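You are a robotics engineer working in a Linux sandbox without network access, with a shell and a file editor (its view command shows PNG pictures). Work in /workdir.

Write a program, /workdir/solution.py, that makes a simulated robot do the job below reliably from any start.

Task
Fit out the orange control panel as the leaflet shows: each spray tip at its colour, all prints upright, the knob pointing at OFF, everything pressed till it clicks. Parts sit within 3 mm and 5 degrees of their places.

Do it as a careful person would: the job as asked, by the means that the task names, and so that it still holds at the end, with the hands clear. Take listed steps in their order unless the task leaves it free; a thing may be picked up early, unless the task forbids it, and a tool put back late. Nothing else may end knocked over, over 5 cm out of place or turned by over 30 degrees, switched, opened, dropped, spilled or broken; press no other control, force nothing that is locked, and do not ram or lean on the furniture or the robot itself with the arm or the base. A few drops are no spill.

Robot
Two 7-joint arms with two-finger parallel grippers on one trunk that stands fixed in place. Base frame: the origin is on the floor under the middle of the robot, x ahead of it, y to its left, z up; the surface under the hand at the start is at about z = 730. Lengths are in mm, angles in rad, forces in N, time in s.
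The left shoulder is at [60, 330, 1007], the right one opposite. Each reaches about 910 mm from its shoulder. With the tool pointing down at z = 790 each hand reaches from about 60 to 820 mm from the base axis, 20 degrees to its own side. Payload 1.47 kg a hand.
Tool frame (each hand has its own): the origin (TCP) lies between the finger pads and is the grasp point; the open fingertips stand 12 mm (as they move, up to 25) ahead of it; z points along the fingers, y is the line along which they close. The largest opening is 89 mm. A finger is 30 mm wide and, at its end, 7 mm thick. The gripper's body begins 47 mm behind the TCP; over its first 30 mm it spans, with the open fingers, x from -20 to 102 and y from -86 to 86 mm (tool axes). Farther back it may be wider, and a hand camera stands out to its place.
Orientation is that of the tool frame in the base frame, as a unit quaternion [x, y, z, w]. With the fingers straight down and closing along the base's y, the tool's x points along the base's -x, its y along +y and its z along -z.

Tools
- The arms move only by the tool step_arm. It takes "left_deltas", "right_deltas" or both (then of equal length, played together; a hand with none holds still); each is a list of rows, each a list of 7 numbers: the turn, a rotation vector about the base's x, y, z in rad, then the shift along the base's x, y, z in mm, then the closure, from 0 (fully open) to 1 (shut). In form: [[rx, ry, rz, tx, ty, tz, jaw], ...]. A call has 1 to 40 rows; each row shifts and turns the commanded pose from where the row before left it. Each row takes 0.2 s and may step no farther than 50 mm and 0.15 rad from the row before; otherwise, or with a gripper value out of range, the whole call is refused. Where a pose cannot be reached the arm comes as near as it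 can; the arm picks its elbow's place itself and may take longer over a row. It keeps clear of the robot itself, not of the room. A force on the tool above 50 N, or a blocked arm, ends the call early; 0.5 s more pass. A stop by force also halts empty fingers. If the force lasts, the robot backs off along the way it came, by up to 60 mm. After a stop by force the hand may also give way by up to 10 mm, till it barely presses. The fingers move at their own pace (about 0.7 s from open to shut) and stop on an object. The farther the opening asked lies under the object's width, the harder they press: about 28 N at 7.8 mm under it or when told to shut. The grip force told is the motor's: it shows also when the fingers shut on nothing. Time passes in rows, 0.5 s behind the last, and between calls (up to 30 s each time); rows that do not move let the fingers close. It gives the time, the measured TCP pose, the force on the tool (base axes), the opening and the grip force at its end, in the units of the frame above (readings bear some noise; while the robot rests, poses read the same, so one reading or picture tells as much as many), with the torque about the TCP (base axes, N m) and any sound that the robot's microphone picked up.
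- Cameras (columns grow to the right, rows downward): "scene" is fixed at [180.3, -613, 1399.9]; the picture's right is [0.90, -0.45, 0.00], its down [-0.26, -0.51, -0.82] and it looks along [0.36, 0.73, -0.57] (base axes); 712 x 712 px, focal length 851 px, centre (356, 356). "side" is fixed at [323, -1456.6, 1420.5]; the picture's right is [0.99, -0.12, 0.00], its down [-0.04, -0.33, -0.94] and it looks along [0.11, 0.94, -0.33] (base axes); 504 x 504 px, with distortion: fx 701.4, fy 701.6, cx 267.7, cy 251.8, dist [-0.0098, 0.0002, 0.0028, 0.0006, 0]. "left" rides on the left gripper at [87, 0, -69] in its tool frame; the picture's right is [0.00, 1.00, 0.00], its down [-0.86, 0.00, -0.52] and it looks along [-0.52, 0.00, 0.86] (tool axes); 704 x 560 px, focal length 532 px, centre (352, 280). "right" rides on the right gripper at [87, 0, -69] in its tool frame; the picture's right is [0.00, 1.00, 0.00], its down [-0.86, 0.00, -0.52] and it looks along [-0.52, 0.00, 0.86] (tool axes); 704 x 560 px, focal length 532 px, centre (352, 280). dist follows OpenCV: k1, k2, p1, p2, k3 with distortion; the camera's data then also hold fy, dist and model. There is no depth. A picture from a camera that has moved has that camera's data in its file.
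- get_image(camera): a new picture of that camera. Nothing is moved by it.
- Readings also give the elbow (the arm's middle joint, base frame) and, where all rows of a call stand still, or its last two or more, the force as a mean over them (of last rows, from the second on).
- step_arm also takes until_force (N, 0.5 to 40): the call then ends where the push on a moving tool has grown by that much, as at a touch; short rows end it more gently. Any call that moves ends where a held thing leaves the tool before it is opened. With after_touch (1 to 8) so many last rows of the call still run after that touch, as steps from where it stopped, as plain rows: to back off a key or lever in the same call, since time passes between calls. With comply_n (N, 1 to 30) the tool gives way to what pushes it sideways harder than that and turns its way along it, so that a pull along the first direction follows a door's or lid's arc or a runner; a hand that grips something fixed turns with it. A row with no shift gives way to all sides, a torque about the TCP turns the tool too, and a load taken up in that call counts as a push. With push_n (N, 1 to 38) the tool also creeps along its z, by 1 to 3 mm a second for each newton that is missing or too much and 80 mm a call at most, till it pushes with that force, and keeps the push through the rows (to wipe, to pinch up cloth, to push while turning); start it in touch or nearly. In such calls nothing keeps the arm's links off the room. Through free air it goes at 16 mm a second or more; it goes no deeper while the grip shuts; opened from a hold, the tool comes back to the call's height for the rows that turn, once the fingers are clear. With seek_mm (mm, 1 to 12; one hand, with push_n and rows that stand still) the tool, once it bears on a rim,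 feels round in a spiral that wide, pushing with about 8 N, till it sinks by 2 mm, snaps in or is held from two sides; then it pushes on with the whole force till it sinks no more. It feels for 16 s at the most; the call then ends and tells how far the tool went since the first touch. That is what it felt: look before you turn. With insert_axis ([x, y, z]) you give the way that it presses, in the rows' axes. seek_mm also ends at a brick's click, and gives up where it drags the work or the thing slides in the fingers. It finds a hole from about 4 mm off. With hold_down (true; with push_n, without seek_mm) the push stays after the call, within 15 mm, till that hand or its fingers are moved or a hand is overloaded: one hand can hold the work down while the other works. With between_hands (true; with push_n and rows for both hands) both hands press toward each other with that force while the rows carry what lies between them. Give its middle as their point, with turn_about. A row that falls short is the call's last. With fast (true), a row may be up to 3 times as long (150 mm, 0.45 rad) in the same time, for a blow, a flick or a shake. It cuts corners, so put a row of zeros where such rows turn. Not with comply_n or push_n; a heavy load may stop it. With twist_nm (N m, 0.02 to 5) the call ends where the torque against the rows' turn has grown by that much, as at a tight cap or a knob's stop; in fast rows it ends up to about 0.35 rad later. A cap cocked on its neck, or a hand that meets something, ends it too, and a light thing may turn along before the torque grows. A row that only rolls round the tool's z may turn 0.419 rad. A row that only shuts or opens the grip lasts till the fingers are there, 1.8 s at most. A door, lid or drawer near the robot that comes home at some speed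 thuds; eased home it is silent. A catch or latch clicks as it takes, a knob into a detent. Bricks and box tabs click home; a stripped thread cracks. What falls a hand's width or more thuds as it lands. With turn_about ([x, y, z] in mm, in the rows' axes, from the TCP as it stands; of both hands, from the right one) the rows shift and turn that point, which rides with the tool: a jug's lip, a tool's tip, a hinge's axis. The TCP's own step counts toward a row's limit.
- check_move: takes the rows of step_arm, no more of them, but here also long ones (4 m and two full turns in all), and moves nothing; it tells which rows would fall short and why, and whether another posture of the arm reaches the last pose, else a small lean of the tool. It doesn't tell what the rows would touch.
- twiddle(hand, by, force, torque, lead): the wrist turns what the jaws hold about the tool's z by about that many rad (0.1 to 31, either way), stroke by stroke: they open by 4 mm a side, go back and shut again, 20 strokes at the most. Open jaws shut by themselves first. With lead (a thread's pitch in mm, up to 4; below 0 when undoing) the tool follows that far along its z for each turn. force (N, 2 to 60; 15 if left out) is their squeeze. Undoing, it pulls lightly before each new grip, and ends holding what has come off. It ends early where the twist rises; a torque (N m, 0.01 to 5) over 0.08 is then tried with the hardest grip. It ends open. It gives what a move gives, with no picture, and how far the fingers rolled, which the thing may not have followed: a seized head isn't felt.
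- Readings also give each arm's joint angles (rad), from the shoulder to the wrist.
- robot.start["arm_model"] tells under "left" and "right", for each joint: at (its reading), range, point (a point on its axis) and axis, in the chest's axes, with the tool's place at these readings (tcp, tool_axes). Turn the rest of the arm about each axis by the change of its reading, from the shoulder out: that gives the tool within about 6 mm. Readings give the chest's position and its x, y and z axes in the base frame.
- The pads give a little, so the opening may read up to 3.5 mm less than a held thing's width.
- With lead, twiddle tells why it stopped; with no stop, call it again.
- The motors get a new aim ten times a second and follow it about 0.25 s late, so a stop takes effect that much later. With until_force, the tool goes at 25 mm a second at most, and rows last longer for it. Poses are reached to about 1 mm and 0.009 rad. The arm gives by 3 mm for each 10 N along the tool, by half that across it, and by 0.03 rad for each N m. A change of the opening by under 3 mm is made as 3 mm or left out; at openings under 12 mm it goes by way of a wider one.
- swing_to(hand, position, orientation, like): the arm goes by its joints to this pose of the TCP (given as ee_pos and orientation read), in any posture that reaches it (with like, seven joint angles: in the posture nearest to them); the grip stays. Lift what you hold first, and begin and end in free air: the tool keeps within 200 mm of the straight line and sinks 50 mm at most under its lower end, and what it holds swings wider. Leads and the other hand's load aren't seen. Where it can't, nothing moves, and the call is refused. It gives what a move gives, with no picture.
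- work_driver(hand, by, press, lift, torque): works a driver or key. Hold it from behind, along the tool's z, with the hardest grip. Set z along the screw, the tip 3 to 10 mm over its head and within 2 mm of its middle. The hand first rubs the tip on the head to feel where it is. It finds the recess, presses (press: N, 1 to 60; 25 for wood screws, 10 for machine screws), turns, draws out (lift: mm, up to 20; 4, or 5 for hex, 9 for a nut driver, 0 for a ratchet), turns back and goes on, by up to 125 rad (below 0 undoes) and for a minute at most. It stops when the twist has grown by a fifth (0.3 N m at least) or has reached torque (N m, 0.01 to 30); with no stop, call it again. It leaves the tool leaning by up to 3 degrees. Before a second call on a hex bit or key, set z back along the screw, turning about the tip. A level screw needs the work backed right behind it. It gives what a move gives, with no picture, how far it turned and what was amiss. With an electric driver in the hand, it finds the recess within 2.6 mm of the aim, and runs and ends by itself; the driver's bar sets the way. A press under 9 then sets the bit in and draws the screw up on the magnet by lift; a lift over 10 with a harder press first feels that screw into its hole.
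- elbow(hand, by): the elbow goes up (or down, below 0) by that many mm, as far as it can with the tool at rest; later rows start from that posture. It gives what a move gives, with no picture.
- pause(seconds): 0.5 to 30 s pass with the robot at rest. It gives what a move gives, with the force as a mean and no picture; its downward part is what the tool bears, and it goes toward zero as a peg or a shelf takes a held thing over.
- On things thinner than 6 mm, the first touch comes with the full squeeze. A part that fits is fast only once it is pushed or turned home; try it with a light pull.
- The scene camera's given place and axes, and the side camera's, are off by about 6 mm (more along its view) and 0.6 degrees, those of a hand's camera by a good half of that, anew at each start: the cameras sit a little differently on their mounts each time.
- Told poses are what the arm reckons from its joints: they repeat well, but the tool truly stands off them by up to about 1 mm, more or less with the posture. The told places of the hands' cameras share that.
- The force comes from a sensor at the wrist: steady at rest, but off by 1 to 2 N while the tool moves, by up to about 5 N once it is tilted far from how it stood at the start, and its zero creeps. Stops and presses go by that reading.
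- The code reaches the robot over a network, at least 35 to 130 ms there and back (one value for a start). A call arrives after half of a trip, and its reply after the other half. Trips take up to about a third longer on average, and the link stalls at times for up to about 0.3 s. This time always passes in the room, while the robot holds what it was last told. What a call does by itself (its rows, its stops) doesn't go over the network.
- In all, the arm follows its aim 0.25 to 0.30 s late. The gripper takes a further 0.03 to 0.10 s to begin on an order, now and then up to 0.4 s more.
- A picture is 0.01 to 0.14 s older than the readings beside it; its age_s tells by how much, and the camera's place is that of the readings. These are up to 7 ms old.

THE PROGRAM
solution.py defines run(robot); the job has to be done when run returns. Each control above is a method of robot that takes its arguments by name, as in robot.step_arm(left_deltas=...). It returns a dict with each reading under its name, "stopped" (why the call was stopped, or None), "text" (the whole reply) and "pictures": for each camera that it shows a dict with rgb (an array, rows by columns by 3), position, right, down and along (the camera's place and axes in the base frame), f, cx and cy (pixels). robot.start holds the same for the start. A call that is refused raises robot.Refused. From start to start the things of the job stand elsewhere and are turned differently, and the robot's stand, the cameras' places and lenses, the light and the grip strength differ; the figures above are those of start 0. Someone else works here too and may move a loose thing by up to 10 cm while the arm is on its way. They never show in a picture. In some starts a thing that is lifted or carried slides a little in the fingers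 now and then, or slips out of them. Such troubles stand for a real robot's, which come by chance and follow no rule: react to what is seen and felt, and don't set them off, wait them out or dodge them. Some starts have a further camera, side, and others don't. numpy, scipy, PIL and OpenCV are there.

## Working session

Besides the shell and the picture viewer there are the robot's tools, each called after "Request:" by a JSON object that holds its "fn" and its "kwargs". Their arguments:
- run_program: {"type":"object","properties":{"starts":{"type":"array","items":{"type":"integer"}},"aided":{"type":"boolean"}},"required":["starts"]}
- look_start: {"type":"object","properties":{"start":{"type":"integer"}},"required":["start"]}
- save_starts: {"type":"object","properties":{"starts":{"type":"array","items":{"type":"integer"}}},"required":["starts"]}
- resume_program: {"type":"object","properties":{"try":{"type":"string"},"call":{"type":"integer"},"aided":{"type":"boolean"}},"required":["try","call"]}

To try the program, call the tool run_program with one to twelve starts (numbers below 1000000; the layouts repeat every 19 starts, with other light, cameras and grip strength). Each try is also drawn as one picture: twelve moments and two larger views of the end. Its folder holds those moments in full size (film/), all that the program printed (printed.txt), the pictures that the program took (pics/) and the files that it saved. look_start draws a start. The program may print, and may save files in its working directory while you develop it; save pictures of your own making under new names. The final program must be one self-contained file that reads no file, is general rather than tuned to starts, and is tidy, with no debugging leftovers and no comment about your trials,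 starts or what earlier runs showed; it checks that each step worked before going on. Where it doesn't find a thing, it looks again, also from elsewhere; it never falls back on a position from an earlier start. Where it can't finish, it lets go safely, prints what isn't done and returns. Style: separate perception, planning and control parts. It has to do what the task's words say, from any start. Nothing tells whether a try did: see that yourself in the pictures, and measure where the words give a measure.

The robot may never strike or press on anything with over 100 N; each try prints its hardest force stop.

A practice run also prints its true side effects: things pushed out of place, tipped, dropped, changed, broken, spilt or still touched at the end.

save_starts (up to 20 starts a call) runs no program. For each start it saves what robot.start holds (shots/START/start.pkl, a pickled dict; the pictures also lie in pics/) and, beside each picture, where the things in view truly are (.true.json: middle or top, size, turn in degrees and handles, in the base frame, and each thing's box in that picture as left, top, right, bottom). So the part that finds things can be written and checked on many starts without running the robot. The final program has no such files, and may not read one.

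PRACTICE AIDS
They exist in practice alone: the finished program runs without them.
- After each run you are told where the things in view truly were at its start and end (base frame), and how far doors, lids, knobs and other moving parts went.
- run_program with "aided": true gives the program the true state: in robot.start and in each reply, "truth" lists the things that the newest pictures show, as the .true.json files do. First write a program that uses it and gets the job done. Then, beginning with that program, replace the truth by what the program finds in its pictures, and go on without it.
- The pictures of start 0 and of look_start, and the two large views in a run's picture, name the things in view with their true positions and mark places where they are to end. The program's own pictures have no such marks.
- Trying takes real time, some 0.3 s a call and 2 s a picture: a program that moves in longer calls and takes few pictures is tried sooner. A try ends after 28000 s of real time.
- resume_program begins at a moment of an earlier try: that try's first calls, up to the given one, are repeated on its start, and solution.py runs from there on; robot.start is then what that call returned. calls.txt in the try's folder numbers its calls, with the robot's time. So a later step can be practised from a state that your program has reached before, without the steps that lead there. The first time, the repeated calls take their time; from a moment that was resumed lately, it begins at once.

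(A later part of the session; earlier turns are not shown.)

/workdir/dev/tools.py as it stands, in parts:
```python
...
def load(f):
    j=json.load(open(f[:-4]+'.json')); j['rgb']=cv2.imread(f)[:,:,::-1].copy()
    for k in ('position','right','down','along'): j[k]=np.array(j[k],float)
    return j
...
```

```bash
cd /workdir && cat src/47_grasps.py
```

```text
PITCHES = (0, 12, -12, 24, -24, 36, -33, 48)


@dataclass(eq=False)
class Grasp:
    """A way to put the fingers to a part: the tool's pose in the part's frame, and the opening there."""
    pose: np.ndarray
    width: float
    cost: float = 0.0
    gaps: tuple = (5.0, 2.5)
    is_rough: bool = False


def pinch(pitch, width, span, floors, cost, slide=0.0, least=2.5):
    """The grasp at a pitch whose pads cover most of the part's axis over the span, or None if it is too slight.

    `floors` are the surfaces that the fingertips keep off, each as (direction, distance from the part's origin).
    """
    tool = turn(y=np.radians(pitch)) @ TOOL_DOWN
    across, along = tool[:3, 0], tool[:3, 2]
    tips = grid_of(30, 0.5)[:, [0, 2, 1]]
    for direction, distance in floors:
        tips = tips[tips @ direction + 15 * abs(across @ direction) <= distance - 0.8]
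    line = np.linspace(*span, 12)[:, None] * UP - tips[:, None]
    aside, depth = line @ across, -line @ along
    covered = np.minimum((13 - np.abs(aside)) / 5, (depth - 1.5) / 2.5).clip(0, 1).mean(1) * (span[1] - span[0])
    astray = np.abs(aside.mean(1) - slide) * (2.0 if slide else 0.15) + 0.1 * np.abs(depth.mean(1) - 7.5)
    best = np.argmax(np.minimum(covered, 9) - astray)
    if covered[best] < least:
        return None
    cost += 0.02 * abs(slide) + 1.5 / covered[best]
    return Grasp(moved(tool, tips[best] - fingertip_reach(width) * along), width, cost)


def turning_pinch(pitch, width, span, floor, next_floor):
    """A slanted grasp that takes a part off one floor and, turned, lets it go on or just over the next."""
    for drop, least in ((0, 2.5), (4, 2.5), (8, 2.5), (8, 1.0)):
        if grasp := pinch(pitch, width, span, [floor, (next_floor[0], next_floor[1] + drop)], 0.2, least=least):
            return grasp
    return None


@cache
def grasps_of(kind):
    """Grasps on the part's head: from above, from below, from the side, and slanted for turning it over."""
    shape, head = kind.shape, kind.shape.head
    span, top = (head.low, head.high), (UP, shape.high)
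    level, tilted, bottom = ((-UP, min(-shape.low, depth)) for depth in (2.0, kind.well_in, 11.0))
    grasps = []
    for k in range(1 if head.is_round else 4):
        width, breadth = head.width[(k + 1) % len(head.width)], head.width[k % len(head.width)]
        found = [pinch(0, width, span, [level], 0.0, slide) for slide in (0, -7, 7)]
        found += [pinch(pitch, width, span, [tilted], 0.05) for pitch in PITCHES if pitch]
        found += [pinch(180 + pitch, width, span, [top], 0.0) for pitch in (0, 20, -20)]
        for sign in (1, -1):
            side = (np.array([-sign, 0, 0]), breadth / 2)
            found += [pinch(sign * pitch, width, span, [side], 0.0, slide)
                      for pitch in (90, 70, 110) for slide in (0, -7, 7)]
            found += [pinch(sign * 90, width, span, [side], 0.1, sign * slide) for slide in (11, 14)]
            found += [turning_pinch(sign * pitch, width, span, side, bottom) for pitch in (35, 45, 55)]
            found += [turning_pinch(sign * pitch, width, span, top, side) for pitch in (125, 135, 145)]
        grasps += [replace(grasp, pose=turn(z=k * np.pi / 2) @ grasp.pose) for grasp in found if grasp]
    return grasps


def rough_grasp(skin, tips):
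    """The grasp with the middle of the fingertips at a pose, on a part with these surface points; None if it slips."""
    points = carry(inverse(tips), skin)
    x, y, z = points[(np.abs(points[:, 0]) < 17) & (points[:, 2] < 2)].T
    on_pad = (np.abs(x) < 12.5) & (z < -2.5) & (z > -30)
    if not on_pad.any():
        return None
    touches = [np.c_[x, z][on_pad & (side * y > (side * y).max() - 0.15)] for side in (1, -1)]
    if not all(map(len, touches)):
        return None
    width, middles = round(2 * np.ptp(y)) / 2, np.array([touch.mean(0) for touch in touches])
    skew = np.arctan2(np.linalg.norm(middles[0] - middles[1]), width)
    length = min(np.ptp(touch, axis=0).max() for touch in touches)
    bite = min(np.minimum(15 - np.abs(touch[:, 0]), -touch[:, 1]).max() for touch in touches)
    cost = 0.8 + skew + 0.4 * (1 - length / 8).clip(0) + 1.5 * (1 - bite / 8).clip(0)
    pose = tips @ shift(0, y.max() - width / 2, -fingertip_reach(width))
    return Grasp(pose, width, cost, (4.0, 2.5), is_rough=True) if skew < 0.45 else None


@cache
def rough_grasps(kind):
    """Grasps by a part's ends, corners or stem, which only serve to get it out of a tight place."""
    shape, grasps = kind.shape, []
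    skin = np.array([(*xy, z) for tier in shape.tiers for xy in along_polygon(tier.outline(), 1.2)[0]
                     for z in np.linspace(tier.low, tier.high, 8)])
    for rest in kind.all_rests:
        middle = carry(rest, (0, 0, shape.middle))
        count = 4 if not shape.head.is_round else 1 if abs(rest[2, 2]) > 0.5 else 24
        for k, pitch, slide, share in itertools.product(range(count), np.radians(PITCHES), range(-20, 21, 5), (0, 0.6)):
            height = 1 + share * middle[2] + 15 * abs(np.sin(pitch))
            tips = shift(*middle[:2]) @ turn(z=k * 2 * np.pi / count) @ shift(slide, 0, height) @ turn(y=pitch)
            grasps.append(rough_grasp(skin, inverse(rest) @ tips @ TOOL_DOWN))
    return list(filter(None, grasps))


@cache
def presses_of(kind):
    """Ways to set the fingertips on a part's head: flat, or with their lower edge. They straddle a bore or a paddle."""
    head = kind.shape.head
    raised = kind is ROCKER
    height = head.high if raised else kind.shape.high
    presses = []
    for k, pitch in itertools.product(range(1 if head.is_round else 4), PITCHES):
        opening = kind.shape.tiers[-1].width[(k + 1) % 2] + 3.0 if raised else 9.0 if head.bore and pitch else 0.0
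        edge = shift(15 * np.sign(pitch), 0, -fingertip_reach(opening))
        pose = turn(z=k * np.pi / 2) @ shift(z=height) @ turn(y=np.radians(pitch)) @ TOOL_DOWN @ edge
        presses.append(Grasp(pose, opening, 0.2 * (pitch != 0), (0.0,)))
    return presses


@cache
def shoving_grasps():
    """The shut fingers, just over the table, with a flat side toward y."""
    grasps = []
    for flip, pitch, aside in itertools.product((0, np.pi), PITCHES, (0, -8, 8)):
        tool = turn(z=flip) @ turn(y=np.radians(pitch)) @ TOOL_DOWN
        x, _, z = carry(tool, gripper_points(0.0)[0]).T
        step = (aside - x[z < z.min() + 14].mean(), 0, 2.5 - z.min())
        grasps.append(Grasp(moved(tool, step), 0.0, 0.03 * abs(aside), (0.0,)))
    return grasps


def solids_of(shape, pose):
    return [Solid(pose @ shift(z=(tier.low + tier.high) / 2),
                  (tier.width[0] / 2, tier.width[-1] / 2, (tier.high - tier.low) / 2), tier.is_round)
            for tier in shape.tiers]


@dataclass
class Hold:
    """A hand at a part, with the opening to come with and the arm's posture high over it.

    `spin` turns the grasp about the part's axis; `rise` is how far the floor keeps the tool above the grasp.
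    """
    grasp: Grasp
    spin: float
    tool: np.ndarray
    rise: float
    opening: float = 0.0
    hand: str = ""
    posture: np.ndarray = None
    cost: float = 0.0

    @property
    def is_deep(self):
        return self.rise < 3


@dataclass
class Transfer:
    """A part is taken with one hold and left at a pose with another."""
    take: Hold
    leave: Hold
    pose: np.ndarray
    cost: float


def cost_of(transfers):
    return sum(transfer.cost for transfer in transfers)


class PartPlanner:
    """Finds how a part gets to its seat, by way of free places on the table where one grasp can't do it."""

    LIFT = 110.0
    BATCH = 150
    SPINS = np.radians(np.arange(0, 360, 15))

    def __init__(self, arms, bench, part=None):
        self.arms, self.bench = arms, bench
        self.solids = bench.solids(but=part)

    @staticmethod
    def candidates(pose, grasps, spins, floor=TABLE_Z):
        """Each (grasp, spin, tool's pose, rise) with which the hand comes from above.

        The tool is raised as far as the fingertips need to clear the floor.
        """
        spun = np.array([pose @ turn(z=spin) for spin in spins])
        for grasp in grasps:
            tools = spun @ grasp.pose
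            for k in np.flatnonzero((tools[:, 2, 2] < -np.cos(1.06)) & (np.abs(tools[:, 2, 1]) < 0.2)):
                lowest = (gripper_points(grasp.width)[0] @ tools[k, 2, :3]).min() + tools[k, 2, 3]
                if (rise := max(floor + 0.7 - lowest, 0)) < 9:
                    yield grasp, spins[k], moved(tools[k], rise * UP), rise

    def room_for(self, tools, opening):
        """The cost of the tight spots round the hand as it comes down to each pose; inf where it doesn't fit."""
        fingers, rest = (spread(tools, points) for points in gripper_points(opening))
        solids = [*self.solids, self.bench.clutter]
        tight, *above = (clearance(fingers + rise * UP, [*solids, self.bench.room], 5) for rise in (1.4, 5, 9.5))
        beside = np.min(above, 0)
        around = np.minimum(self.bench.room.distance(rest), rest[..., 2] - TABLE_Z).min(1)
        around = np.minimum(around, clearance(rest, solids, 20))
        cost = 0.6 * (1 - beside / 5).clip(0) + 0.5 * (1 - around / 20).clip(0)
        for tool in self.bench.bad_holds:
            apart = np.linalg.norm(tools[:, :3, 3] - tool[:3, 3], axis=1) / 8
            cost += np.exp(-apart ** 2 - (np.linalg.norm(tools[:, :3, :3] - tool[:3, :3], axis=(1, 2)) / 0.6) ** 2)
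        return np.where((np.minimum(tight, beside) > 1.2) & (around > 5), cost, np.inf)

    def holds(self, kind, pose, grasps=None, tilt_cost=0.3, floor=TABLE_Z):
        """Every way for a hand to be at a part that has this pose."""
        spins = self.SPINS if kind.shape.head.is_round else self.SPINS[:1]
        return self.holds_among(self.candidates(pose, grasps or grasps_of(kind), spins, floor), tilt_cost)

    def holds_among(self, candidates, tilt_cost=0.3):
        """The candidates for which a hand has room and reach."""
        groups = defaultdict(list)
        for grasp, spin, tool, rise in candidates:
            groups[grasp.width, grasp.gaps].append(Hold(grasp, spin, tool, rise))
        batches = [group[k:k + self.BATCH] for group in groups.values() for k in range(0, len(group), self.BATCH)]
        fitting = [hold for batch in batches for hold in self.with_room(batch, tilt_cost)]
        return self.within_reach(fitting) if fitting else []

    def with_room(self, holds, tilt_cost):
        """Of holds with one width, those where the fingers fit, each with its best opening and its cost."""
        width, gaps = holds[0].grasp.width, holds[0].grasp.gaps
        tools = np.array([hold.tool for hold in holds])
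        costs = np.array([self.room_for(tools, width + 2 * gap) + 0.15 * (gaps[0] - gap) for gap in gaps])
        tilts = np.arccos(-tools[:, 2, 2].clip(-1, 1)) * np.where(tools[:, 2, 0] < 0, 1.4, 1.0)
        entries = zip(holds, width + 2 * np.take(gaps, costs.argmin(0)), costs.min(0) + tilt_cost * tilts ** 2)
        return [replace(hold, opening=opening, cost=cost + 0.2 * hold.rise)
                for hold, opening, cost in entries if np.isfinite(cost)]

    def within_reach(self, holds):
        """Each hold once for every arm that can come down to it, with that arm's posture."""
        high, middle, low = (np.array([moved(hold.tool, share * self.LIFT * UP) for hold in holds])
                             for share in (1, 0.5, 0))
        reached = []
        for name, arm in self.arms.items():
            postures, found = arm.postures(high, leads=[middle, low])
            reached += [replace(hold, hand=name, posture=posture, cost=hold.cost + strain)
                        for hold, posture, strain, fine in zip(holds, postures, arm.strain(postures), found) if fine]
        return reached

    def takes(self, kind, pose, grasps=None):
        """The holds that are deep enough to pick the part up."""
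        floor = self.bench.floor_under(carry(pose, (0, 0, kind.shape.middle)))
        return [hold for hold in self.holds(kind, pose, grasps, floor=floor) if hold.is_deep]

    def holds_at_seat(self, kind, seat):
        """The holds for putting a part in, with which the hand's camera looks down far enough to see the panel."""
        holds = self.holds(kind, moved(seat, kind.well_in * UP), tilt_cost=0.8)
        return [hold for hold in holds if hold.tool[2, 0] > -0.77]

    def rough_holds(self, kind, pose, most=12):
        return sorted(self.takes(kind, pose, rough_grasps(kind)), key=lambda hold: hold.cost + hold.grasp.cost)[:most]

    @staticmethod
    def best_transfer(kind, takes, leaves, pose):
        """The cheapest pair of holds with one hand and one grasp; a print also keeps its turn in the hand."""
        def key(hold):
            return hold.hand, hold.grasp, hold.spin * kind.has_print
        cheapest = {key(hold): hold for hold in sorted(leaves, key=lambda hold: -hold.cost)}
        pairs = [(take, cheapest[key(take)]) for take in takes if take.is_deep and key(take) in cheapest]
        transfers = [Transfer(take, leave, pose, 1 + take.grasp.cost + take.cost + leave.cost) for take, leave in pairs]
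        return min(transfers, key=lambda transfer: transfer.cost, default=None)

    def free_places(self, count=2):
        """Clear spots on the table in front, where both hands reach well."""
        spots = np.array([(x, y, TABLE_Z) for x in range(320, 530, 15) for y in range(-140, 330, 15)], float)
        room = clearance(spots[:, None] + 10 * UP, [*self.solids, self.bench.clutter], 100)
        merit = np.minimum(room, 70) - 0.08 * np.linalg.norm(spots[:, :2] - (420, 60), axis=1)
        places = []
        for _ in range(count):
            places.append(spots[merit.argmax()])
            merit[np.linalg.norm(spots - places[-1], axis=1) < 90] = -np.inf
        return places

    def stopovers(self, kind, pose):
        """Poses on the table at which the part may be taken anew."""
        rests = [(kind.standing, 6 if kind.has_print else 1)]
        rests += [(rest, 8) for rest in kind.lying if pose[2, 2] < 0.7]
        rests += [(kind.inverted, 4)] * int(pose[2, 2] < -0.7)
        return [moved(turn(z=yaw) @ rest, spot) for spot in self.free_places() for rest, turns in rests
                for yaw in np.arange(turns) * 2 * np.pi / turns]

    def route(self, kind, pose, at_seat, seat, most=np.inf):
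        """The cheapest chain of transfers from the pose to the seat, where the holds `at_seat` fit.

        None if there is none that costs less than `most`.
        """
        stops, first = self.stopovers(kind, pose), self.takes(kind, pose)
        rough = self.rough_holds(kind, pose) if len(first) < 12 else []

        @cache
        def holds_at(k):
            if k < 0:
                return first + rough
            rests_alike = abs(stops[k][2, 2] - pose[2, 2]) < 0.5
            return self.holds(kind, stops[k], grasps_of(kind) + list({hold.grasp for hold in rough if rests_alike}))

        best, best_cost = None, most
        frontier, visited = [(0.0, -1, [])], set()
        while frontier:
            frontier.sort(key=lambda entry: entry[0])
            cost, here, chain = frontier.pop(0)
            if here in visited or cost + 1.3 >= best_cost:
                continue
            visited.add(here)
            if not kind.has_print or (stops[here] if chain else pose)[2, 2] > 0.9:
                last = self.best_transfer(kind, holds_at(here), at_seat, seat)
                if last and cost + last.cost < best_cost:
                    best, best_cost = chain + [last], cost + last.cost
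            if cost + 2.6 < best_cost and holds_at(here):
                for k in set(range(len(stops))) - visited:
                    step = self.best_transfer(kind, holds_at(here), holds_at(k), stops[k])
                    if step:
                        frontier.append((cost + step.cost, k, chain + [step]))
        return best

    def way_down(self, hand, kind, grasp):
        """How a hand that holds a part with this grasp can put it on the table: (hold, the part's pose), or None."""
        poses = [moved(turn(z=yaw) @ rest, spot) for spot in self.free_places()
                 for rest in kind.all_rests for yaw in np.arange(8) * np.pi / 4]
        ways = [(hold, pose) for pose in poses for hold in self.holds(kind, pose, [grasp]) if hold.hand == hand]
        return min(ways, key=lambda way: way[0].cost - 0.5 * way[1][2, 2], default=None)

    def shoves_along(self, part, way):
        """The transfers by which the shut fingers slide the part in a direction, by 20 mm more each."""
        rim = carry(part.pose, part.kind.shape.rim_points[::3])
        behind = part.middle + (((rim - part.middle) @ way).min() - 17) * way
        start = shift(*behind[:2], TABLE_Z) @ turn(z=np.arctan2(-way[0], way[1]))
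        gaps = clearance(rim + np.arange(0, 125, 5)[:, None, None] * way,
                         [*self.solids, self.bench.clutter, self.bench.room], 5)
        takes = self.holds_among(self.candidates(start, shoving_grasps(), self.SPINS[:1]))
        for length in range(20, 101, 20):
            nears_edge = way[0] < 0 and rim[:, 0].min() + length * way[0] < self.bench.room.edge_x + 40
            if not takes or nears_edge or gaps[:length // 5 + 4].min() < gaps[0] - 1:
                return
            end = moved(start, (length + 8) * way)
            leaves = self.holds_among(self.candidates(end, {hold.grasp for hold in takes}, self.SPINS[:1]))
            takes = [take for take in takes if any((take.hand, take.grasp) == (to.hand, to.grasp) for to in leaves)]
            if takes:
                yield self.best_transfer(part.kind, takes, leaves, moved(part.pose, length * way))

    def shove(self, part):
        """The best way to slide a part from a tight place to where the fingers fit round it, or None.

        A round part on its side goes straight only along its axis or across it.
        """
        rolls = part.kind.shape.head.is_round and abs(part.pose[2, 2]) < 0.5
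        least, options = 2 * len(self.takes(part.kind, part.pose)), []
        for angle in heading(part.pose, 2) + self.SPINS[::6] if rolls else self.SPINS[::2]:
            for transfer in self.shoves_along(part, turn(z=angle)[:3, 0]):
                count = len(self.takes(part.kind, transfer.pose))
                if count > least:
                    options.append((transfer.cost + gap_xy(part.pose, transfer.pose) / 200 + 8 / count, transfer))
        return min(options, key=lambda option: option[0])[1] if options else None
```

```bash
cd /workdir && cat src/34_search.py src/45_room.py
```

```text
def grid_of(radius, step):
    """Level shifts that fill a circle."""
    marks = np.arange(-np.floor(radius / step), np.floor(radius / step) + 1) * step
    points = np.stack(np.meshgrid(marks, marks, [0.0]), -1).reshape(-1, 3)
    return points[np.linalg.norm(points, axis=1) <= radius + 1e-6]


def picture_moves(view, pose, shifts):
    return (view.project(pose[:3, 3] + shifts) - view.project(pose[:3, 3]))[:, None]


def edge_likeness(shape, pose, view, shifts):
    """For each shift of the pose: how well the picture bears out the shape's edges, from 0 to 1."""
    _, pixels, normals = view.edges_of(shape, pose)
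    if len(pixels) < 20:
        return np.zeros(len(shifts))
    few = slice(None, None, len(pixels) // 150 + 1)
    doubled = np.c_[normals[few, 0] ** 2 - normals[few, 1] ** 2, 2 * normals[few].prod(1)]
    grain = sample(view.picture.grain(), pixels[few] + picture_moves(view, pose, shifts))
    return (grain * doubled).sum(-1).clip(0).mean(1)


def colour_likeness(shape, pose, view, shifts):
    """For each shift of the pose: how well the picture shows the shape's colours in it and not round it."""
    pixels, moves = view.project(carry(pose, shape.rim_points)), picture_moves(view, pose, shifts)
    low, high = pixels.min(0), pixels.max(0)
    cells = np.stack(np.meshgrid(*np.linspace(1.15 * low - 0.15 * high, 1.15 * high - 0.15 * low, 26).T), -1)
    local = inverse(pose)
    colours = shape.cast(carry(local, view.pose[:3, 3]), view.rays(cells.reshape(-1, 2)) @ local[:3, :3].T)[1]
    colours, shown = colours.reshape(cells.shape[:2]), view.shows(cells)

    def agreement(colour, where):
        column, row = np.moveaxis(np.clip(cells[where & shown] + moves, 0, view.size - 1).astype(int), -1, 0)
        shares = view.picture.colour(COLOURS[colour])[row, column]
        return shares.mean(1) / 255 if shares.size else np.full(len(shifts), 0.5)

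    present = [colour for colour in range(len(COLOURS))
               if (colours == colour).sum() >= 5 and shown[colours == colour].mean() > 0.4]
    inside = np.array([agreement(colour, colours == colour) for colour in present] or [0.0])
    near, nearby = (cv2.dilate(np.uint8(colours >= 0), np.ones((k, k), np.uint8)) > 0 for k in (3, 7))
    around = 1 - (shape.head.colour != "steel") * agreement(COLOURS.index(shape.head.colour), nearby & ~near)
    return np.exp(np.mean(np.log(inside + 0.03), 0)) * np.sqrt(around)


def likeness(shape, pose, view, shifts, doubt=0.0):
    """Edges and colours together. `doubt` discounts the colours, which mislead in the hand's shadow."""
    colours = colour_likeness(shape, pose, view, shifts)
    return edge_likeness(shape, pose, view, shifts) * (doubt + (1 - doubt) * colours)


def views_on(views, point, radius, most=3):
    """The views that show a ball best: whole, near and from above."""
    def merit(view):
        way = view.pose[:3, 3] - point
        ring = view.project(point) + circle(0, 0, radius * view.focal / np.linalg.norm(way))[::6]
        whole = view.shows(ring, with_blanks=True).mean() * (way @ view.pose[:3, 2] < 0)
        return whole ** 6 * (0.15 + view.shows(ring).mean()) * unit(way)[2] ** 2 / np.linalg.norm(way)
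    ranked = sorted(views, key=merit, reverse=True)
    return [view for view in ranked[:most] if merit(view) > max(0.3 * merit(ranked[0]), 1e-4)]


@dataclass(eq=False)
class Sighting:
    """A part that has been seen: how well the pictures bore it out, and how closely and often it was looked at."""
    kind: Kind
    pose: np.ndarray
    score: float
    is_inspected: bool = False
    looks: int = 0

    @property
    def middle(self):
        return carry(self.pose, (0, 0, self.kind.shape.middle))

    def overlaps(self, other):
        room = (min(self.kind.shape.head.width) + min(other.kind.shape.head.width)) / 2
        return np.linalg.norm(self.middle - other.middle) < 0.75 * room


def best_fit(shape, guesses, views, reach, freedom, doubt=0.0):
    """The best of the guessed poses, each moved by up to `reach`, fitted to the edges: (pose, score)."""
    def scores(pose, shifts):
        return [likeness(shape, pose, view, shifts, doubt) for view in views]

    shifts = grid_of(reach, np.clip(reach / 10, 0.6, 1.5))
    totals = np.array([np.sum(scores(guess, shifts), 0) for guess in guesses])
    fitted = []
    for k in np.argsort(-totals.max(1))[:3]:
        pose = fit_edges(shape, moved(guesses[k], shifts[totals[k].argmax()]), views, freedom, (3, 2, 1.5)).pose
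        fitted.append((pose, float(np.max(scores(pose, grid_of(0.7, 0.7)), 1).mean())))
    return max(fitted, key=lambda entry: entry[1])


def best_oblong(share, size, rim, yaws):
    """Where on a map an oblong has most of the share inside it and least in the rim round it: (response, pose)."""
    marks = np.arange(-np.ceil(max(size) / 2 / MAP_STEP) - 15, np.ceil(max(size) / 2 / MAP_STEP) + 16) * MAP_STEP
    offsets = np.stack(np.meshgrid(marks, marks, [0], indexing="ij"), -1)[:, :, 0]
    best = (-np.inf, np.eye(4))
    for yaw in np.radians(yaws):
        beyond = (np.abs(carry(turn(z=-yaw), offsets)[..., :2]) - np.divide(size, 2)).max(-1)
        inside, outside = soft_step(-beyond, 1.0), np.abs(beyond - 6) < 6
        kernel = inside / inside.sum() - rim * outside / outside.sum()
        response = cv2.filter2D(np.float32(share), -1, np.float32(kernel), borderType=cv2.BORDER_CONSTANT)
        if response.max() > best[0]:
            best = (response.max(), moved(turn(z=yaw), MAP_POINTS[np.unravel_index(response.argmax(), response.shape)]))
    return best


def find_slab(shape, views):
    """A large oblong thing of one colour, such as the panel or the rack: (pose, score)."""
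    share = top_view(views, colour_layer(shape.head.colour), -shape.low)
    rough = best_oblong(share, shape.head.width, 0.5, range(0, 180, 2))[1] @ shift(z=-shape.low)
    guesses = [rough @ shift(x=slide) @ turn(z=flip + yaw)
               for flip in (0, np.pi) for yaw in np.radians((-1.5, 0, 1.5)) for slide in (-16, 0, 16)]
    fits = [best_fit(shape, guesses, [view], 10, (5, 5, 0.5, 0.003, 0.003, 0.03))
            for view in views_on(views, rough[:3, 3], 60)]
    return max(fits, key=lambda entry: entry[1], default=(rough, 0.0))


def tone_steps(views, axis):
    """A map of how sharply the bench's tone changes along x (axis 0) or y (axis 1)."""
    tones = top_view(views, lambda view: np.dstack([view.picture.shades()[0], 3 * view.picture.tones()[..., 1:]]))
    seen = ndimage.minimum_filter1d(top_view(views, lambda view: view.free), 5, axis, mode="constant") > 0.5
    return np.linalg.norm(np.roll(tones, -2, axis) - np.roll(tones, 2, axis), axis=2) * seen


def find_wall(views):
    """The y of the wall at the left, whose foot is a long straight edge on the table; None if there is none."""
    line = np.median(tone_steps(views, 1)[(MAP_X > 280) & (MAP_X < 680)], 0) * (MAP_Y > 420)
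    return MAP_Y[np.argmax(line > 0.8 * line.max())] if line.max() > 0.08 else None


def find_table_edge(views):
    """The x of the table's front edge, or None."""
    line = np.median(tone_steps(views, 0)[:, (MAP_Y > -250) & (MAP_Y < 450)], 1) * (MAP_X < 280)
    return MAP_X[line > 0.15].max() if line.max() > 0.15 else None


def find_leaflets(views):
    """Poses of the middles of the leaflets' feet, where the table gives way to paper; x points behind them."""
    paper = ndimage.uniform_filter1d(top_view(views, colour_layer("white")), 3, axis=0)
    seen = top_view(views, lambda view: view.free) > 0.5
    rise = (np.roll(paper, -2, 0) - np.roll(paper, 2, 0) - 0.3) * seen * ((MAP_X > 600) & (MAP_X < 900))[:, None]
    leaflets = []
    for _ in range(3):
        response, pose = best_oblong(rise, (MAP_STEP, LEAFLET_WIDTH), 0, np.arange(-15, 15.1, 0.5))
        if response < 0.06:
            break
        leaflets.append(pose)
        rise[np.abs(carry(inverse(pose), MAP_POINTS)[..., 1]) < LEAFLET_WIDTH / 2] = -0.3
    return leaflets


def spots_on(share, radius, most, allowed=True):
    """The places on a map where a patch of about this radius stands out best."""
    inner, outer = (cv2.GaussianBlur(np.float32(share), (0, 0), factor * radius / MAP_STEP) for factor in (0.55, 1.6))
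    response = (inner - outer) * allowed
    peaks = np.argwhere((response == ndimage.maximum_filter(response, 9)) & (response > 0.04))
    return [MAP_POINTS[tuple(peak)] for peak in sorted(peaks, key=lambda peak: -response[tuple(peak)])[:most]]


def guesses_at(kind, rests, spot, height=None):
    """Poses of the kind, in each rest and heading, that put its middle or this height on its axis over the spot."""
    poses, height = [], kind.shape.middle if height is None else height
    for rest in rests:
        any_turn = abs(rest[2, 2]) > 0.99 and kind.shape.head.is_round and not (kind is KNOB and rest[2, 2] > 0)
        for yaw in [0.0] if any_turn else np.arange(0, 2 * np.pi, np.pi / 12):
            pose = turn(z=yaw) @ rest
            poses.append(moved(pose, spot - carry(pose, (0, 0, height)) * (1, 1, 0)))
    return poses


ON_TABLE, LEANING = (3, 3, 0.3, 0.01, 0.01, 0.15), (3, 3, 2, 0.15, 0.15, 0.15)


def sight_at(kind, guesses, views, reach, freedom=ON_TABLE, doubt=0.0):
    chosen = views_on(views, carry(guesses[0], (0, 0, kind.shape.middle)), kind.shape.radius + 6)
    return Sighting(kind, *best_fit(kind.shape, guesses, chosen, reach, freedom, doubt)) if chosen else None


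def better_of(seen, other):
    """The first sighting, unless the other is clearly better."""
    return other if other and other.score > 1.15 * seen.score else seen


def sight_leaning(seen, views, doubt=0.0):
    """The sighting again, in case the part leans on something."""
    shape = seen.kind.shape
    floor = carry(seen.pose, shape.rim_points)[:, 2].min()
    guesses = [seen.pose]
    for angle, way in itertools.product((0.2, 0.4, 0.6), np.arange(6) * np.pi / 3):
        axis = turn(z=heading(seen.pose, 2) + way)[:3, 1]
        tipped = shift(*seen.middle) @ turn(*angle * axis) @ shift(*-seen.middle) @ seen.pose
        guesses.append(moved(tipped, (floor - carry(tipped, shape.rim_points)[:, 2].min()) * UP))
    leaning = sight_at(seen.kind, guesses, views, 6, LEANING, doubt)
    tips = leaning and np.linalg.norm(leaning.pose[2, :3] - seen.pose[2, :3]) > 0.1
    return better_of(seen, leaning) if tips else seen


def cue_spots(kind, views, allowed):
    """The places on the table where the kind's telltale colour shows."""
    colour, height, radius = kind.cue
    share = top_view(views, colour_layer(colour), carry(kind.usual_rests[0], (0, 0, height))[2])
    return spots_on(share, radius, 14 if colour == "black" else 4, allowed)


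def sight_all_round(lead, floor, views):
    """How a part lies near the lead, from slanted views of several sides; None if they don't show the place."""
    kind, spot = lead.kind, np.r_[lead.middle[:2], floor]
    sightings = [sight_at(kind, guesses_at(kind, rests, spot), views, 15)
                 for rests in ([kind.standing], [kind.inverted], kind.lying + kind.propped)]
    best = max((sight_leaning(seen, views) for seen in sightings if seen), key=lambda seen: seen.score, default=None)
    return best and better_of(best, sight_at(kind, [lead.pose], views, 4, LEANING))
@dataclass
class Solid:
    """A box, or a cylinder along z, centred on its pose."""
    pose: np.ndarray
    half: tuple
    is_round: bool = False

    def distance(self, points):
        local = (points - self.pose[:3, 3]) @ self.pose[:3, :3]
        if self.is_round:
            out = np.stack([np.hypot(local[..., 0], local[..., 1]) - self.half[0],
                            np.abs(local[..., 2]) - self.half[2]], -1)
        else:
            out = np.abs(local) - self.half
        return np.linalg.norm(np.maximum(out, 0), axis=-1) + np.minimum(out.max(-1), 0)


@dataclass
class Room:
    """The table's front edge, the wall at the left and the leaflets at the back: taken to be close until seen."""
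    edge_x: float = 245.0
    wall_y: float = 490.0
    leaflets: list = field(default_factory=lambda: [shift(710, y, TABLE_Z) for y in (-400, 0, 400)])

    def distance(self, points):
        nearest = self.wall_y - points[..., 1]
        for leaflet in self.leaflets:
            x, y, z = np.moveaxis(carry(inverse(leaflet), points), -1, 0)
            ahead = z * np.sin(LEAFLET_LEAN) - x * np.cos(LEAFLET_LEAN)
            beside, above = np.abs(y) - LEAFLET_WIDTH / 2 - 5, z - LEAFLET_HEIGHT
            nearest = np.minimum(nearest, np.maximum.reduce([ahead, beside, above]))
        return nearest


def spread(poses, points):
    """The points of a frame at each of several poses."""
    return np.einsum("nij,pj->npi", poses[:, :3, :3], points) + poses[:, None, :3, 3]


def clearance(points, solids, within):
    """For each row of points, the least distance to any of the solids, up to `within`."""
    least = np.full(points.shape[:2], float(within))
    low = points[..., 2] < TABLE_Z + Clutter.TALLEST + within
    if low.any():
        points = points[low]
        centre = points.mean(0)
        extent = np.linalg.norm(points - centre, axis=1).max() + within
        for solid in solids:
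            if solid.distance(centre[None])[0] < extent:
                least[low] = np.minimum(least[low], solid.distance(points))
    return least.min(1)


class ArmPlanner:
    """Postures and joint-space routes of one arm that keep off the room and the other arm."""

    ARM_MARGIN = 12.0
    FARTHEST_BACK = -0.95
    WANTED_GAPS = (6, 25, 115, 20, 30)
    HAND = np.vstack(gripper_points(FULL_OPENING))[::5]

    def __init__(self, kinematics, room):
        self.kin = kinematics
        self.room = room
        side = np.sign(kinematics.shoulder[1])
        self.rest_pose = shift(340, 300 if side > 0 else -400, 1050) @ turn(z=-1.3 * side) @ TOOL_DOWN
        self.rest_posture = self.kin.solve(self.rest_pose[None], self.kin.seeds(self.rest_pose[None], 0.0))[0][0]
        self.parked_arm = None

    def arm_room(self, q):
        centres, radii = self.kin.balls(q)
        return (np.minimum(self.room.distance(centres), centres[..., 2] - TABLE_Z - 45) - radii).min(1)

    def shoulder_room(self, poses):
        """How far the hand keeps off the upright axes of both shoulders."""
        x, y, _ = np.moveaxis(spread(poses, self.HAND[::3]), -1, 0)
        return np.hypot(x - self.kin.shoulder[0], np.abs(y) - abs(self.kin.shoulder[1])).min(1)

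    def strain(self, q):
        """A cost for postures that are swivelled, stretched or close to the room."""
        return 0.15 * np.abs(q[:, 2]) + 0.3 * (1.0 - q[:, 3]).clip(0) + 0.3 * (1 - self.arm_room(q) / 50).clip(0)

    def postures(self, poses, leads=()):
        """The best posture for each pose, and whether it holds also at the pose's leads (shifted poses)."""
        poses = np.asarray(poses, float).reshape(-1, 4, 4)
        best, found = np.zeros((len(poses), 7)), np.zeros(len(poses), bool)
        knuckle = poses[:, :3, 3] - 247 * poses[:, :3, 2]
        open_ = (np.linalg.norm(knuckle - self.kin.shoulder, axis=1) < 715) & (self.shoulder_room(poses) > 130)
        for swivel in self.kin.SWIVELS:
            rows = np.flatnonzero(open_ & ~found)
            if not len(rows):
                break
            q, good = self.kin.solve(poses[rows], self.kin.seeds(poses[rows], swivel))
            good &= (self.arm_room(q) > self.ARM_MARGIN) & (q[:, 1] > self.FARTHEST_BACK)
            if self.parked_arm and good.any():
                good[good] = (self.gaps(q[good], self.parked_arm)[:, 3:] > self.WANTED_GAPS[3:]).all(1)
            for lead in leads:
                if good.any():
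                    there, fine = self.kin.solve(lead[rows[good]], q[good], rounds=10)
                    smooth = np.abs(there - q[good]).max(1) < 0.9
                    good[good] = fine & smooth & (self.arm_room(there) > self.ARM_MARGIN)
            best[rows[good]], found[rows[good]] = q[good], True
        return best, found

    def gaps(self, q, other):
        """For rows of joint angles: how far arm and hand keep off the room, the table and the other arm."""
        hand = spread(self.kin.forward(q)[0], self.HAND)
        centres, radii = self.kin.balls(q)
        apart = np.linalg.norm(centres[:, :, None] - other[0], axis=-1) - radii[:, None] - other[1]
        hand_apart = np.linalg.norm(hand[:, :, None] - other[0], axis=-1) - other[1]
        return np.stack([self.arm_room(q), self.room.distance(hand).min(1), hand[..., 2].min(1) - TABLE_Z,
                         apart.min((1, 2)), hand_apart.min((1, 2))], 1)

    def straightened(self, start, end, legs):
        """Postures from start to end whose tool keeps near the straight line, or None."""
        guesses = np.linspace(start, end, legs + 1)
        poses = self.kin.forward(guesses)[0]
        for pose, share in zip(poses[1:-1], np.arange(1, legs) / legs):
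            wanted = poses[0] * (1 - share) + poses[-1] * share
            pose[:3, :3] = swing_onto(pose[:3, 2], wanted[:3, 2]) @ pose[:3, :3]
            pose[:3, 3] = wanted[:3, 3]
        q, good = self.kin.solve(poses[1:-1], guesses[1:-1], keep_swivel=False)
        return [*q, end] if good.all() else None

    def route(self, start, end, other):
        """Postures to swing through from start to end, or None. `other` is the other arm as (centres, radii)."""
        wanted = np.minimum(self.WANTED_GAPS, self.gaps(np.array([start, end]), other).min(0) - 4)

        def free(a, b):
            return (self.gaps(np.linspace(a, b, 25), other) >= wanted).all()

        if free(start, end):
            return [end]
        for legs in (2, 4):
            stops = self.straightened(start, end, legs)
            if stops and all(free(a, b) for a, b in zip([start] + stops, stops)):
                return stops
        ends = self.kin.forward(np.array([start, end]))[0][:, :3, 3]
        spots = [(min(p[0], 520), np.clip(p[1], -400, self.room.wall_y - 220), 1000) for p in (ends.mean(0), *ends)]
        q, found = self.postures([moved(turn(z=yaw) @ TOOL_DOWN, spot) for spot in spots + [self.rest_pose[:3, 3]]
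                                  for yaw in np.arange(-3, 3.1, 0.75)])
        q = sorted(q[found], key=lambda via: np.abs(via - start).max() + np.abs(via - end).max())
        firsts, lasts = [via for via in q if free(start, via)], [via for via in q if free(via, end)]
        for first, last in sorted(itertools.product(firsts, lasts), key=lambda pair: np.abs(pair[0] - pair[1]).max()):
            if first is last:
                return [first, end]
            if free(first, last):
                return [first, last, end]
        return None

    def outline(self, q):
        """The whole arm as (centres, radii), for the other arm to avoid."""
        centres, radii = self.kin.balls(q[None])
        hand = carry(self.kin.pose_at(q), [(20, 0, -100), (0, 0, -20)])
        return np.vstack([centres[0], hand]), np.r_[radii, 100, 70]


def viewing_poses(target, distance, slants, yaws):
    """Tool poses whose camera looks at the target, slanted from the vertical by each of the slants."""
    camera_ahead = CAMERA_MOUNT @ shift(z=distance)
    lean = np.arctan2(-CAMERA_MOUNT[0, 2], CAMERA_MOUNT[2, 2])
    poses = []
    for slant, yaw in itertools.product(slants, yaws):
        tool = turn(z=yaw) @ turn(y=lean - slant) @ TOOL_DOWN
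        poses.append(moved(tool, np.asarray(target, float) - (tool @ camera_ahead)[:3, 3]))
    return np.array(poses)
```

```bash
cd /workdir && ls runs/036_start87 | head -40 | tr '\n' ' '; echo; ls runs/036_start88 | tr '\n' ' '; echo; python3 - <<'E'
import json,glob,os
for r in ('040_start106','040_start107'):
    T={int(l.split()[0]):l.split()[1] for l in open(f'runs/{r}/calls.txt')}
    F=sorted((int(os.path.basename(f).split('_')[0]),f) for f in glob.glob(f'runs/{r}/pics/*.json') if not os.path.basename(f).startswith('000'))
    print(r,len(F))
    s=''
    for c,f in F:
        j=json.load(open(f)); p=j['position']; a=j['along']; t=(740-p[2])/a[2]
        if (r.endswith('106') and 880<c<1500) or (r.endswith('107') and 230<c<560): s+=f"{c}{os.path.basename(f).split('_')[1][0]}({p[0]+t*a[0]:.0f},{p[1]+t*a[1]:.0f},{t:.0f}) "
    print(s)
E
```

```text
calls.txt clutter115.npz film film.png notes.txt pics printed.txt solution.py state1002.pkl state1025.pkl state115.pkl state172.pkl state229.pkl state284.pkl state342.pkl state397.pkl state445.pkl state450.pkl state501.pkl state553.pkl state576.pkl state604.pkl state658.pkl state713.pkl state771.pkl state830.pkl state858.pkl state919.pkl state942.pkl views.pkl 
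calls.txt clutter110.npz clutter744.npz film film.png notes.txt pics printed.txt solution.py state1034.pkl state1057.pkl state110.pkl state169.pkl state222.pkl state276.pkl state328.pkl state389.pkl state442.pkl state447.pkl state507.pkl state560.pkl state584.pkl state643.pkl state744.pkl state798.pkl state851.pkl state856.pkl state864.pkl state919.pkl state969.pkl views.pkl 
040_start106 478
890r(352,37,230) 899r(392,-2,260) 903r(372,21,183) 924r(616,340,428) 927r(650,169,241) 930r(658,126,194) 937r(663,97,160) 944l(694,20,297) 960r(757,-140,229) 963r(765,-149,156) 975r(325,65,227) 984r(392,-0,260) 987r(370,27,182) 1001r(324,71,289) 1004r(323,71,289) 1008r(371,-170,339) 1011r(551,-170,339) 1014r(731,-170,339) 1017r(731,29,339) 1020r(551,30,339) 1023r(371,30,339) 1028l(370,231,342) 1031l(550,231,341) 1034l(730,231,342) 1037l(731,401,342) 1040l(549,399,342) 1043l(370,400,341) 1047l(642,136,318) 1050l(631,145,317) 1053l(630,119,321) 1057l(618,144,289) 1060l(610,124,295) 1064l(315,86,300) 1067l(311,89,298) 1070l(310,79,300) 1073l(305,88,270) 1076l(303,82,271) 1082r(584,-49,225) 1085r(594,-27,152) 1098r(438,130,289) 1102r(437,129,288) 1106r(371,-169,339) 1109r(551,-169,339) 1112r(731,-171,339) 1115r(731,29,339) 1118r(551,29,339) 1121r(371,29,339) 1126l(371,230,341) 1129l(550,231,341) 1132l(731,230,341) 1135l(731,400,341) 1138l(549,400,341) 1141l(370,401,341) 1145l(643,136,318) 1148l(629,146,317) 1151l(630,118,321) 1154l(618,143,289) 1157l(609,124,295) 1162l(376,150,293) 1165l(375,152,293) 1168l(375,148,294) 1171l(373,151,263) 1174l(373,150,263) 1179r(437,320,338) 1182r(383,166,161) 1194r(695,121,302) 1197r(683,85,220) 1200r(680,77,198) 1216r(677,72,184) 1224l(690,-32,296) 1238r(354,16,259) 1241r(339,40,183) 1257r(420,-256,290) 1260r(421,-256,289) 1263r(421,-255,289) 1267r(370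,-169,340) 1270r(551,-170,339) 1273r(730,-170,339) 1276r(730,30,339) 1279r(551,31,339) 1282r(372,30,339) 1288l(369,230,342) 1291l(549,230,341) 1294l(730,230,342) 1297l(729,402,342) 1300l(549,400,342) 1303l(370,400,342) 1307l(644,137,318) 1310l(630,145,316) 1313l(629,118,321) 1316l(618,143,288) 1319l(609,124,294) 1324r(452,-317,290) 1327r(451,-317,291) 1330r(451,-317,290) 1333r(451,-317,260) 1336r(451,-317,260) 1342l(701,123,293) 1345l(699,123,292) 1348l(699,120,293) 1351l(699,123,263) 1355l(702,276,293) 1358l(701,277,293) 1361l(701,274,293) 1364l(700,277,263) 1368l(299,121,342) 1371l(458,120,341) 1374l(639,120,341) 1377l(800,119,342) 1380l(800,311,342) 1383l(639,310,341) 1386l(460,311,341) 1389l(299,310,341) 1392l(460,472,342) 1395l(640,470,341) 1398l(800,471,342) 1403r(301,-311,339) 1406r(460,-309,339) 1409r(641,-310,339) 1412r(801,-310,340) 1416r(802,-91,340) 1419r(641,-90,339) 1422r(461,-90,339) 1425r(301,-90,339) 1429r(452,-316,290) 1432r(451,-317,290) 1435r(450,-318,290) 1438r(450,-317,260) 1441r(451,-317,260) 1446l(710,136,293) 1449l(707,138,292) 1452l(708,134,293) 1456l(708,210,292) 1459l(708,210,291) 1462l(707,208,292) 1466l(371,231,341) 1469l(550,230,342) 1472l(730,231,342) 1475l(730,401,342) 1479l(549,399,342) 1482l(370,400,342) 1487r(372,-170,339) 1490r(551,-170,339) 1493r(731,-170,339) 1496r(731,30,340) 1499r(550,30,339) 
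040_start107 412
241l(690,199,265) 244l(665,183,178) 248l(659,181,157) 261l(657,179,147) 268l(727,220,277) 284l(783,268,233) 287l(804,256,159) 299l(688,149,264) 302l(669,132,180) 305l(664,126,158) 313l(657,121,149) 319l(719,179,276) 331l(674,617,288) 334l(700,519,163) 350l(714,388,291) 353l(714,389,292) 357l(371,230,342) 360l(551,230,341) 363l(730,230,342) 366l(730,400,341) 369l(550,398,341) 373l(370,398,341) 378r(369,-170,336) 381r(550,-168,336) 384r(730,-170,337) 387r(729,29,336) 390r(550,29,336) 393r(369,30,337) 399l(648,196,318) 402l(637,201,317) 405l(637,173,321) 408l(624,198,289) 411l(616,179,295) 416l(830,373,294) 422r(619,-357,290) 425r(619,-355,290) 428r(619,-358,290) 431r(617,-356,260) 434r(616,-357,261) 439r(652,-281,290) 442r(652,-280,290) 445r(652,-283,290) 448r(650,-280,260) 451r(650,-283,260) 455r(300,-310,336) 458r(459,-308,337) 462r(640,-310,336) 465r(799,-309,337) 468r(801,-90,337) 471r(639,-90,336) 474r(460,-90,336) 477r(301,-90,337) 482l(300,120,342) 485l(461,121,341) 489l(640,120,342) 492l(801,119,342) 495l(802,311,342) 498l(640,309,341) 501l(461,309,341) 504l(300,309,341) 507l(302,469,341) 510l(461,469,340) 513l(640,468,342) 516l(802,470,342) 521l(830,373,294) 527r(622,-287,283) 530r(623,-286,284) 533r(624,-284,283) 536r(625,-286,253) 539r(627,-284,253) 543r(690,-246,286) 547r(690,-245,286) 550r(691,-246,287) 554r(370,-169,336) 557r(550,-169,336) 
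```

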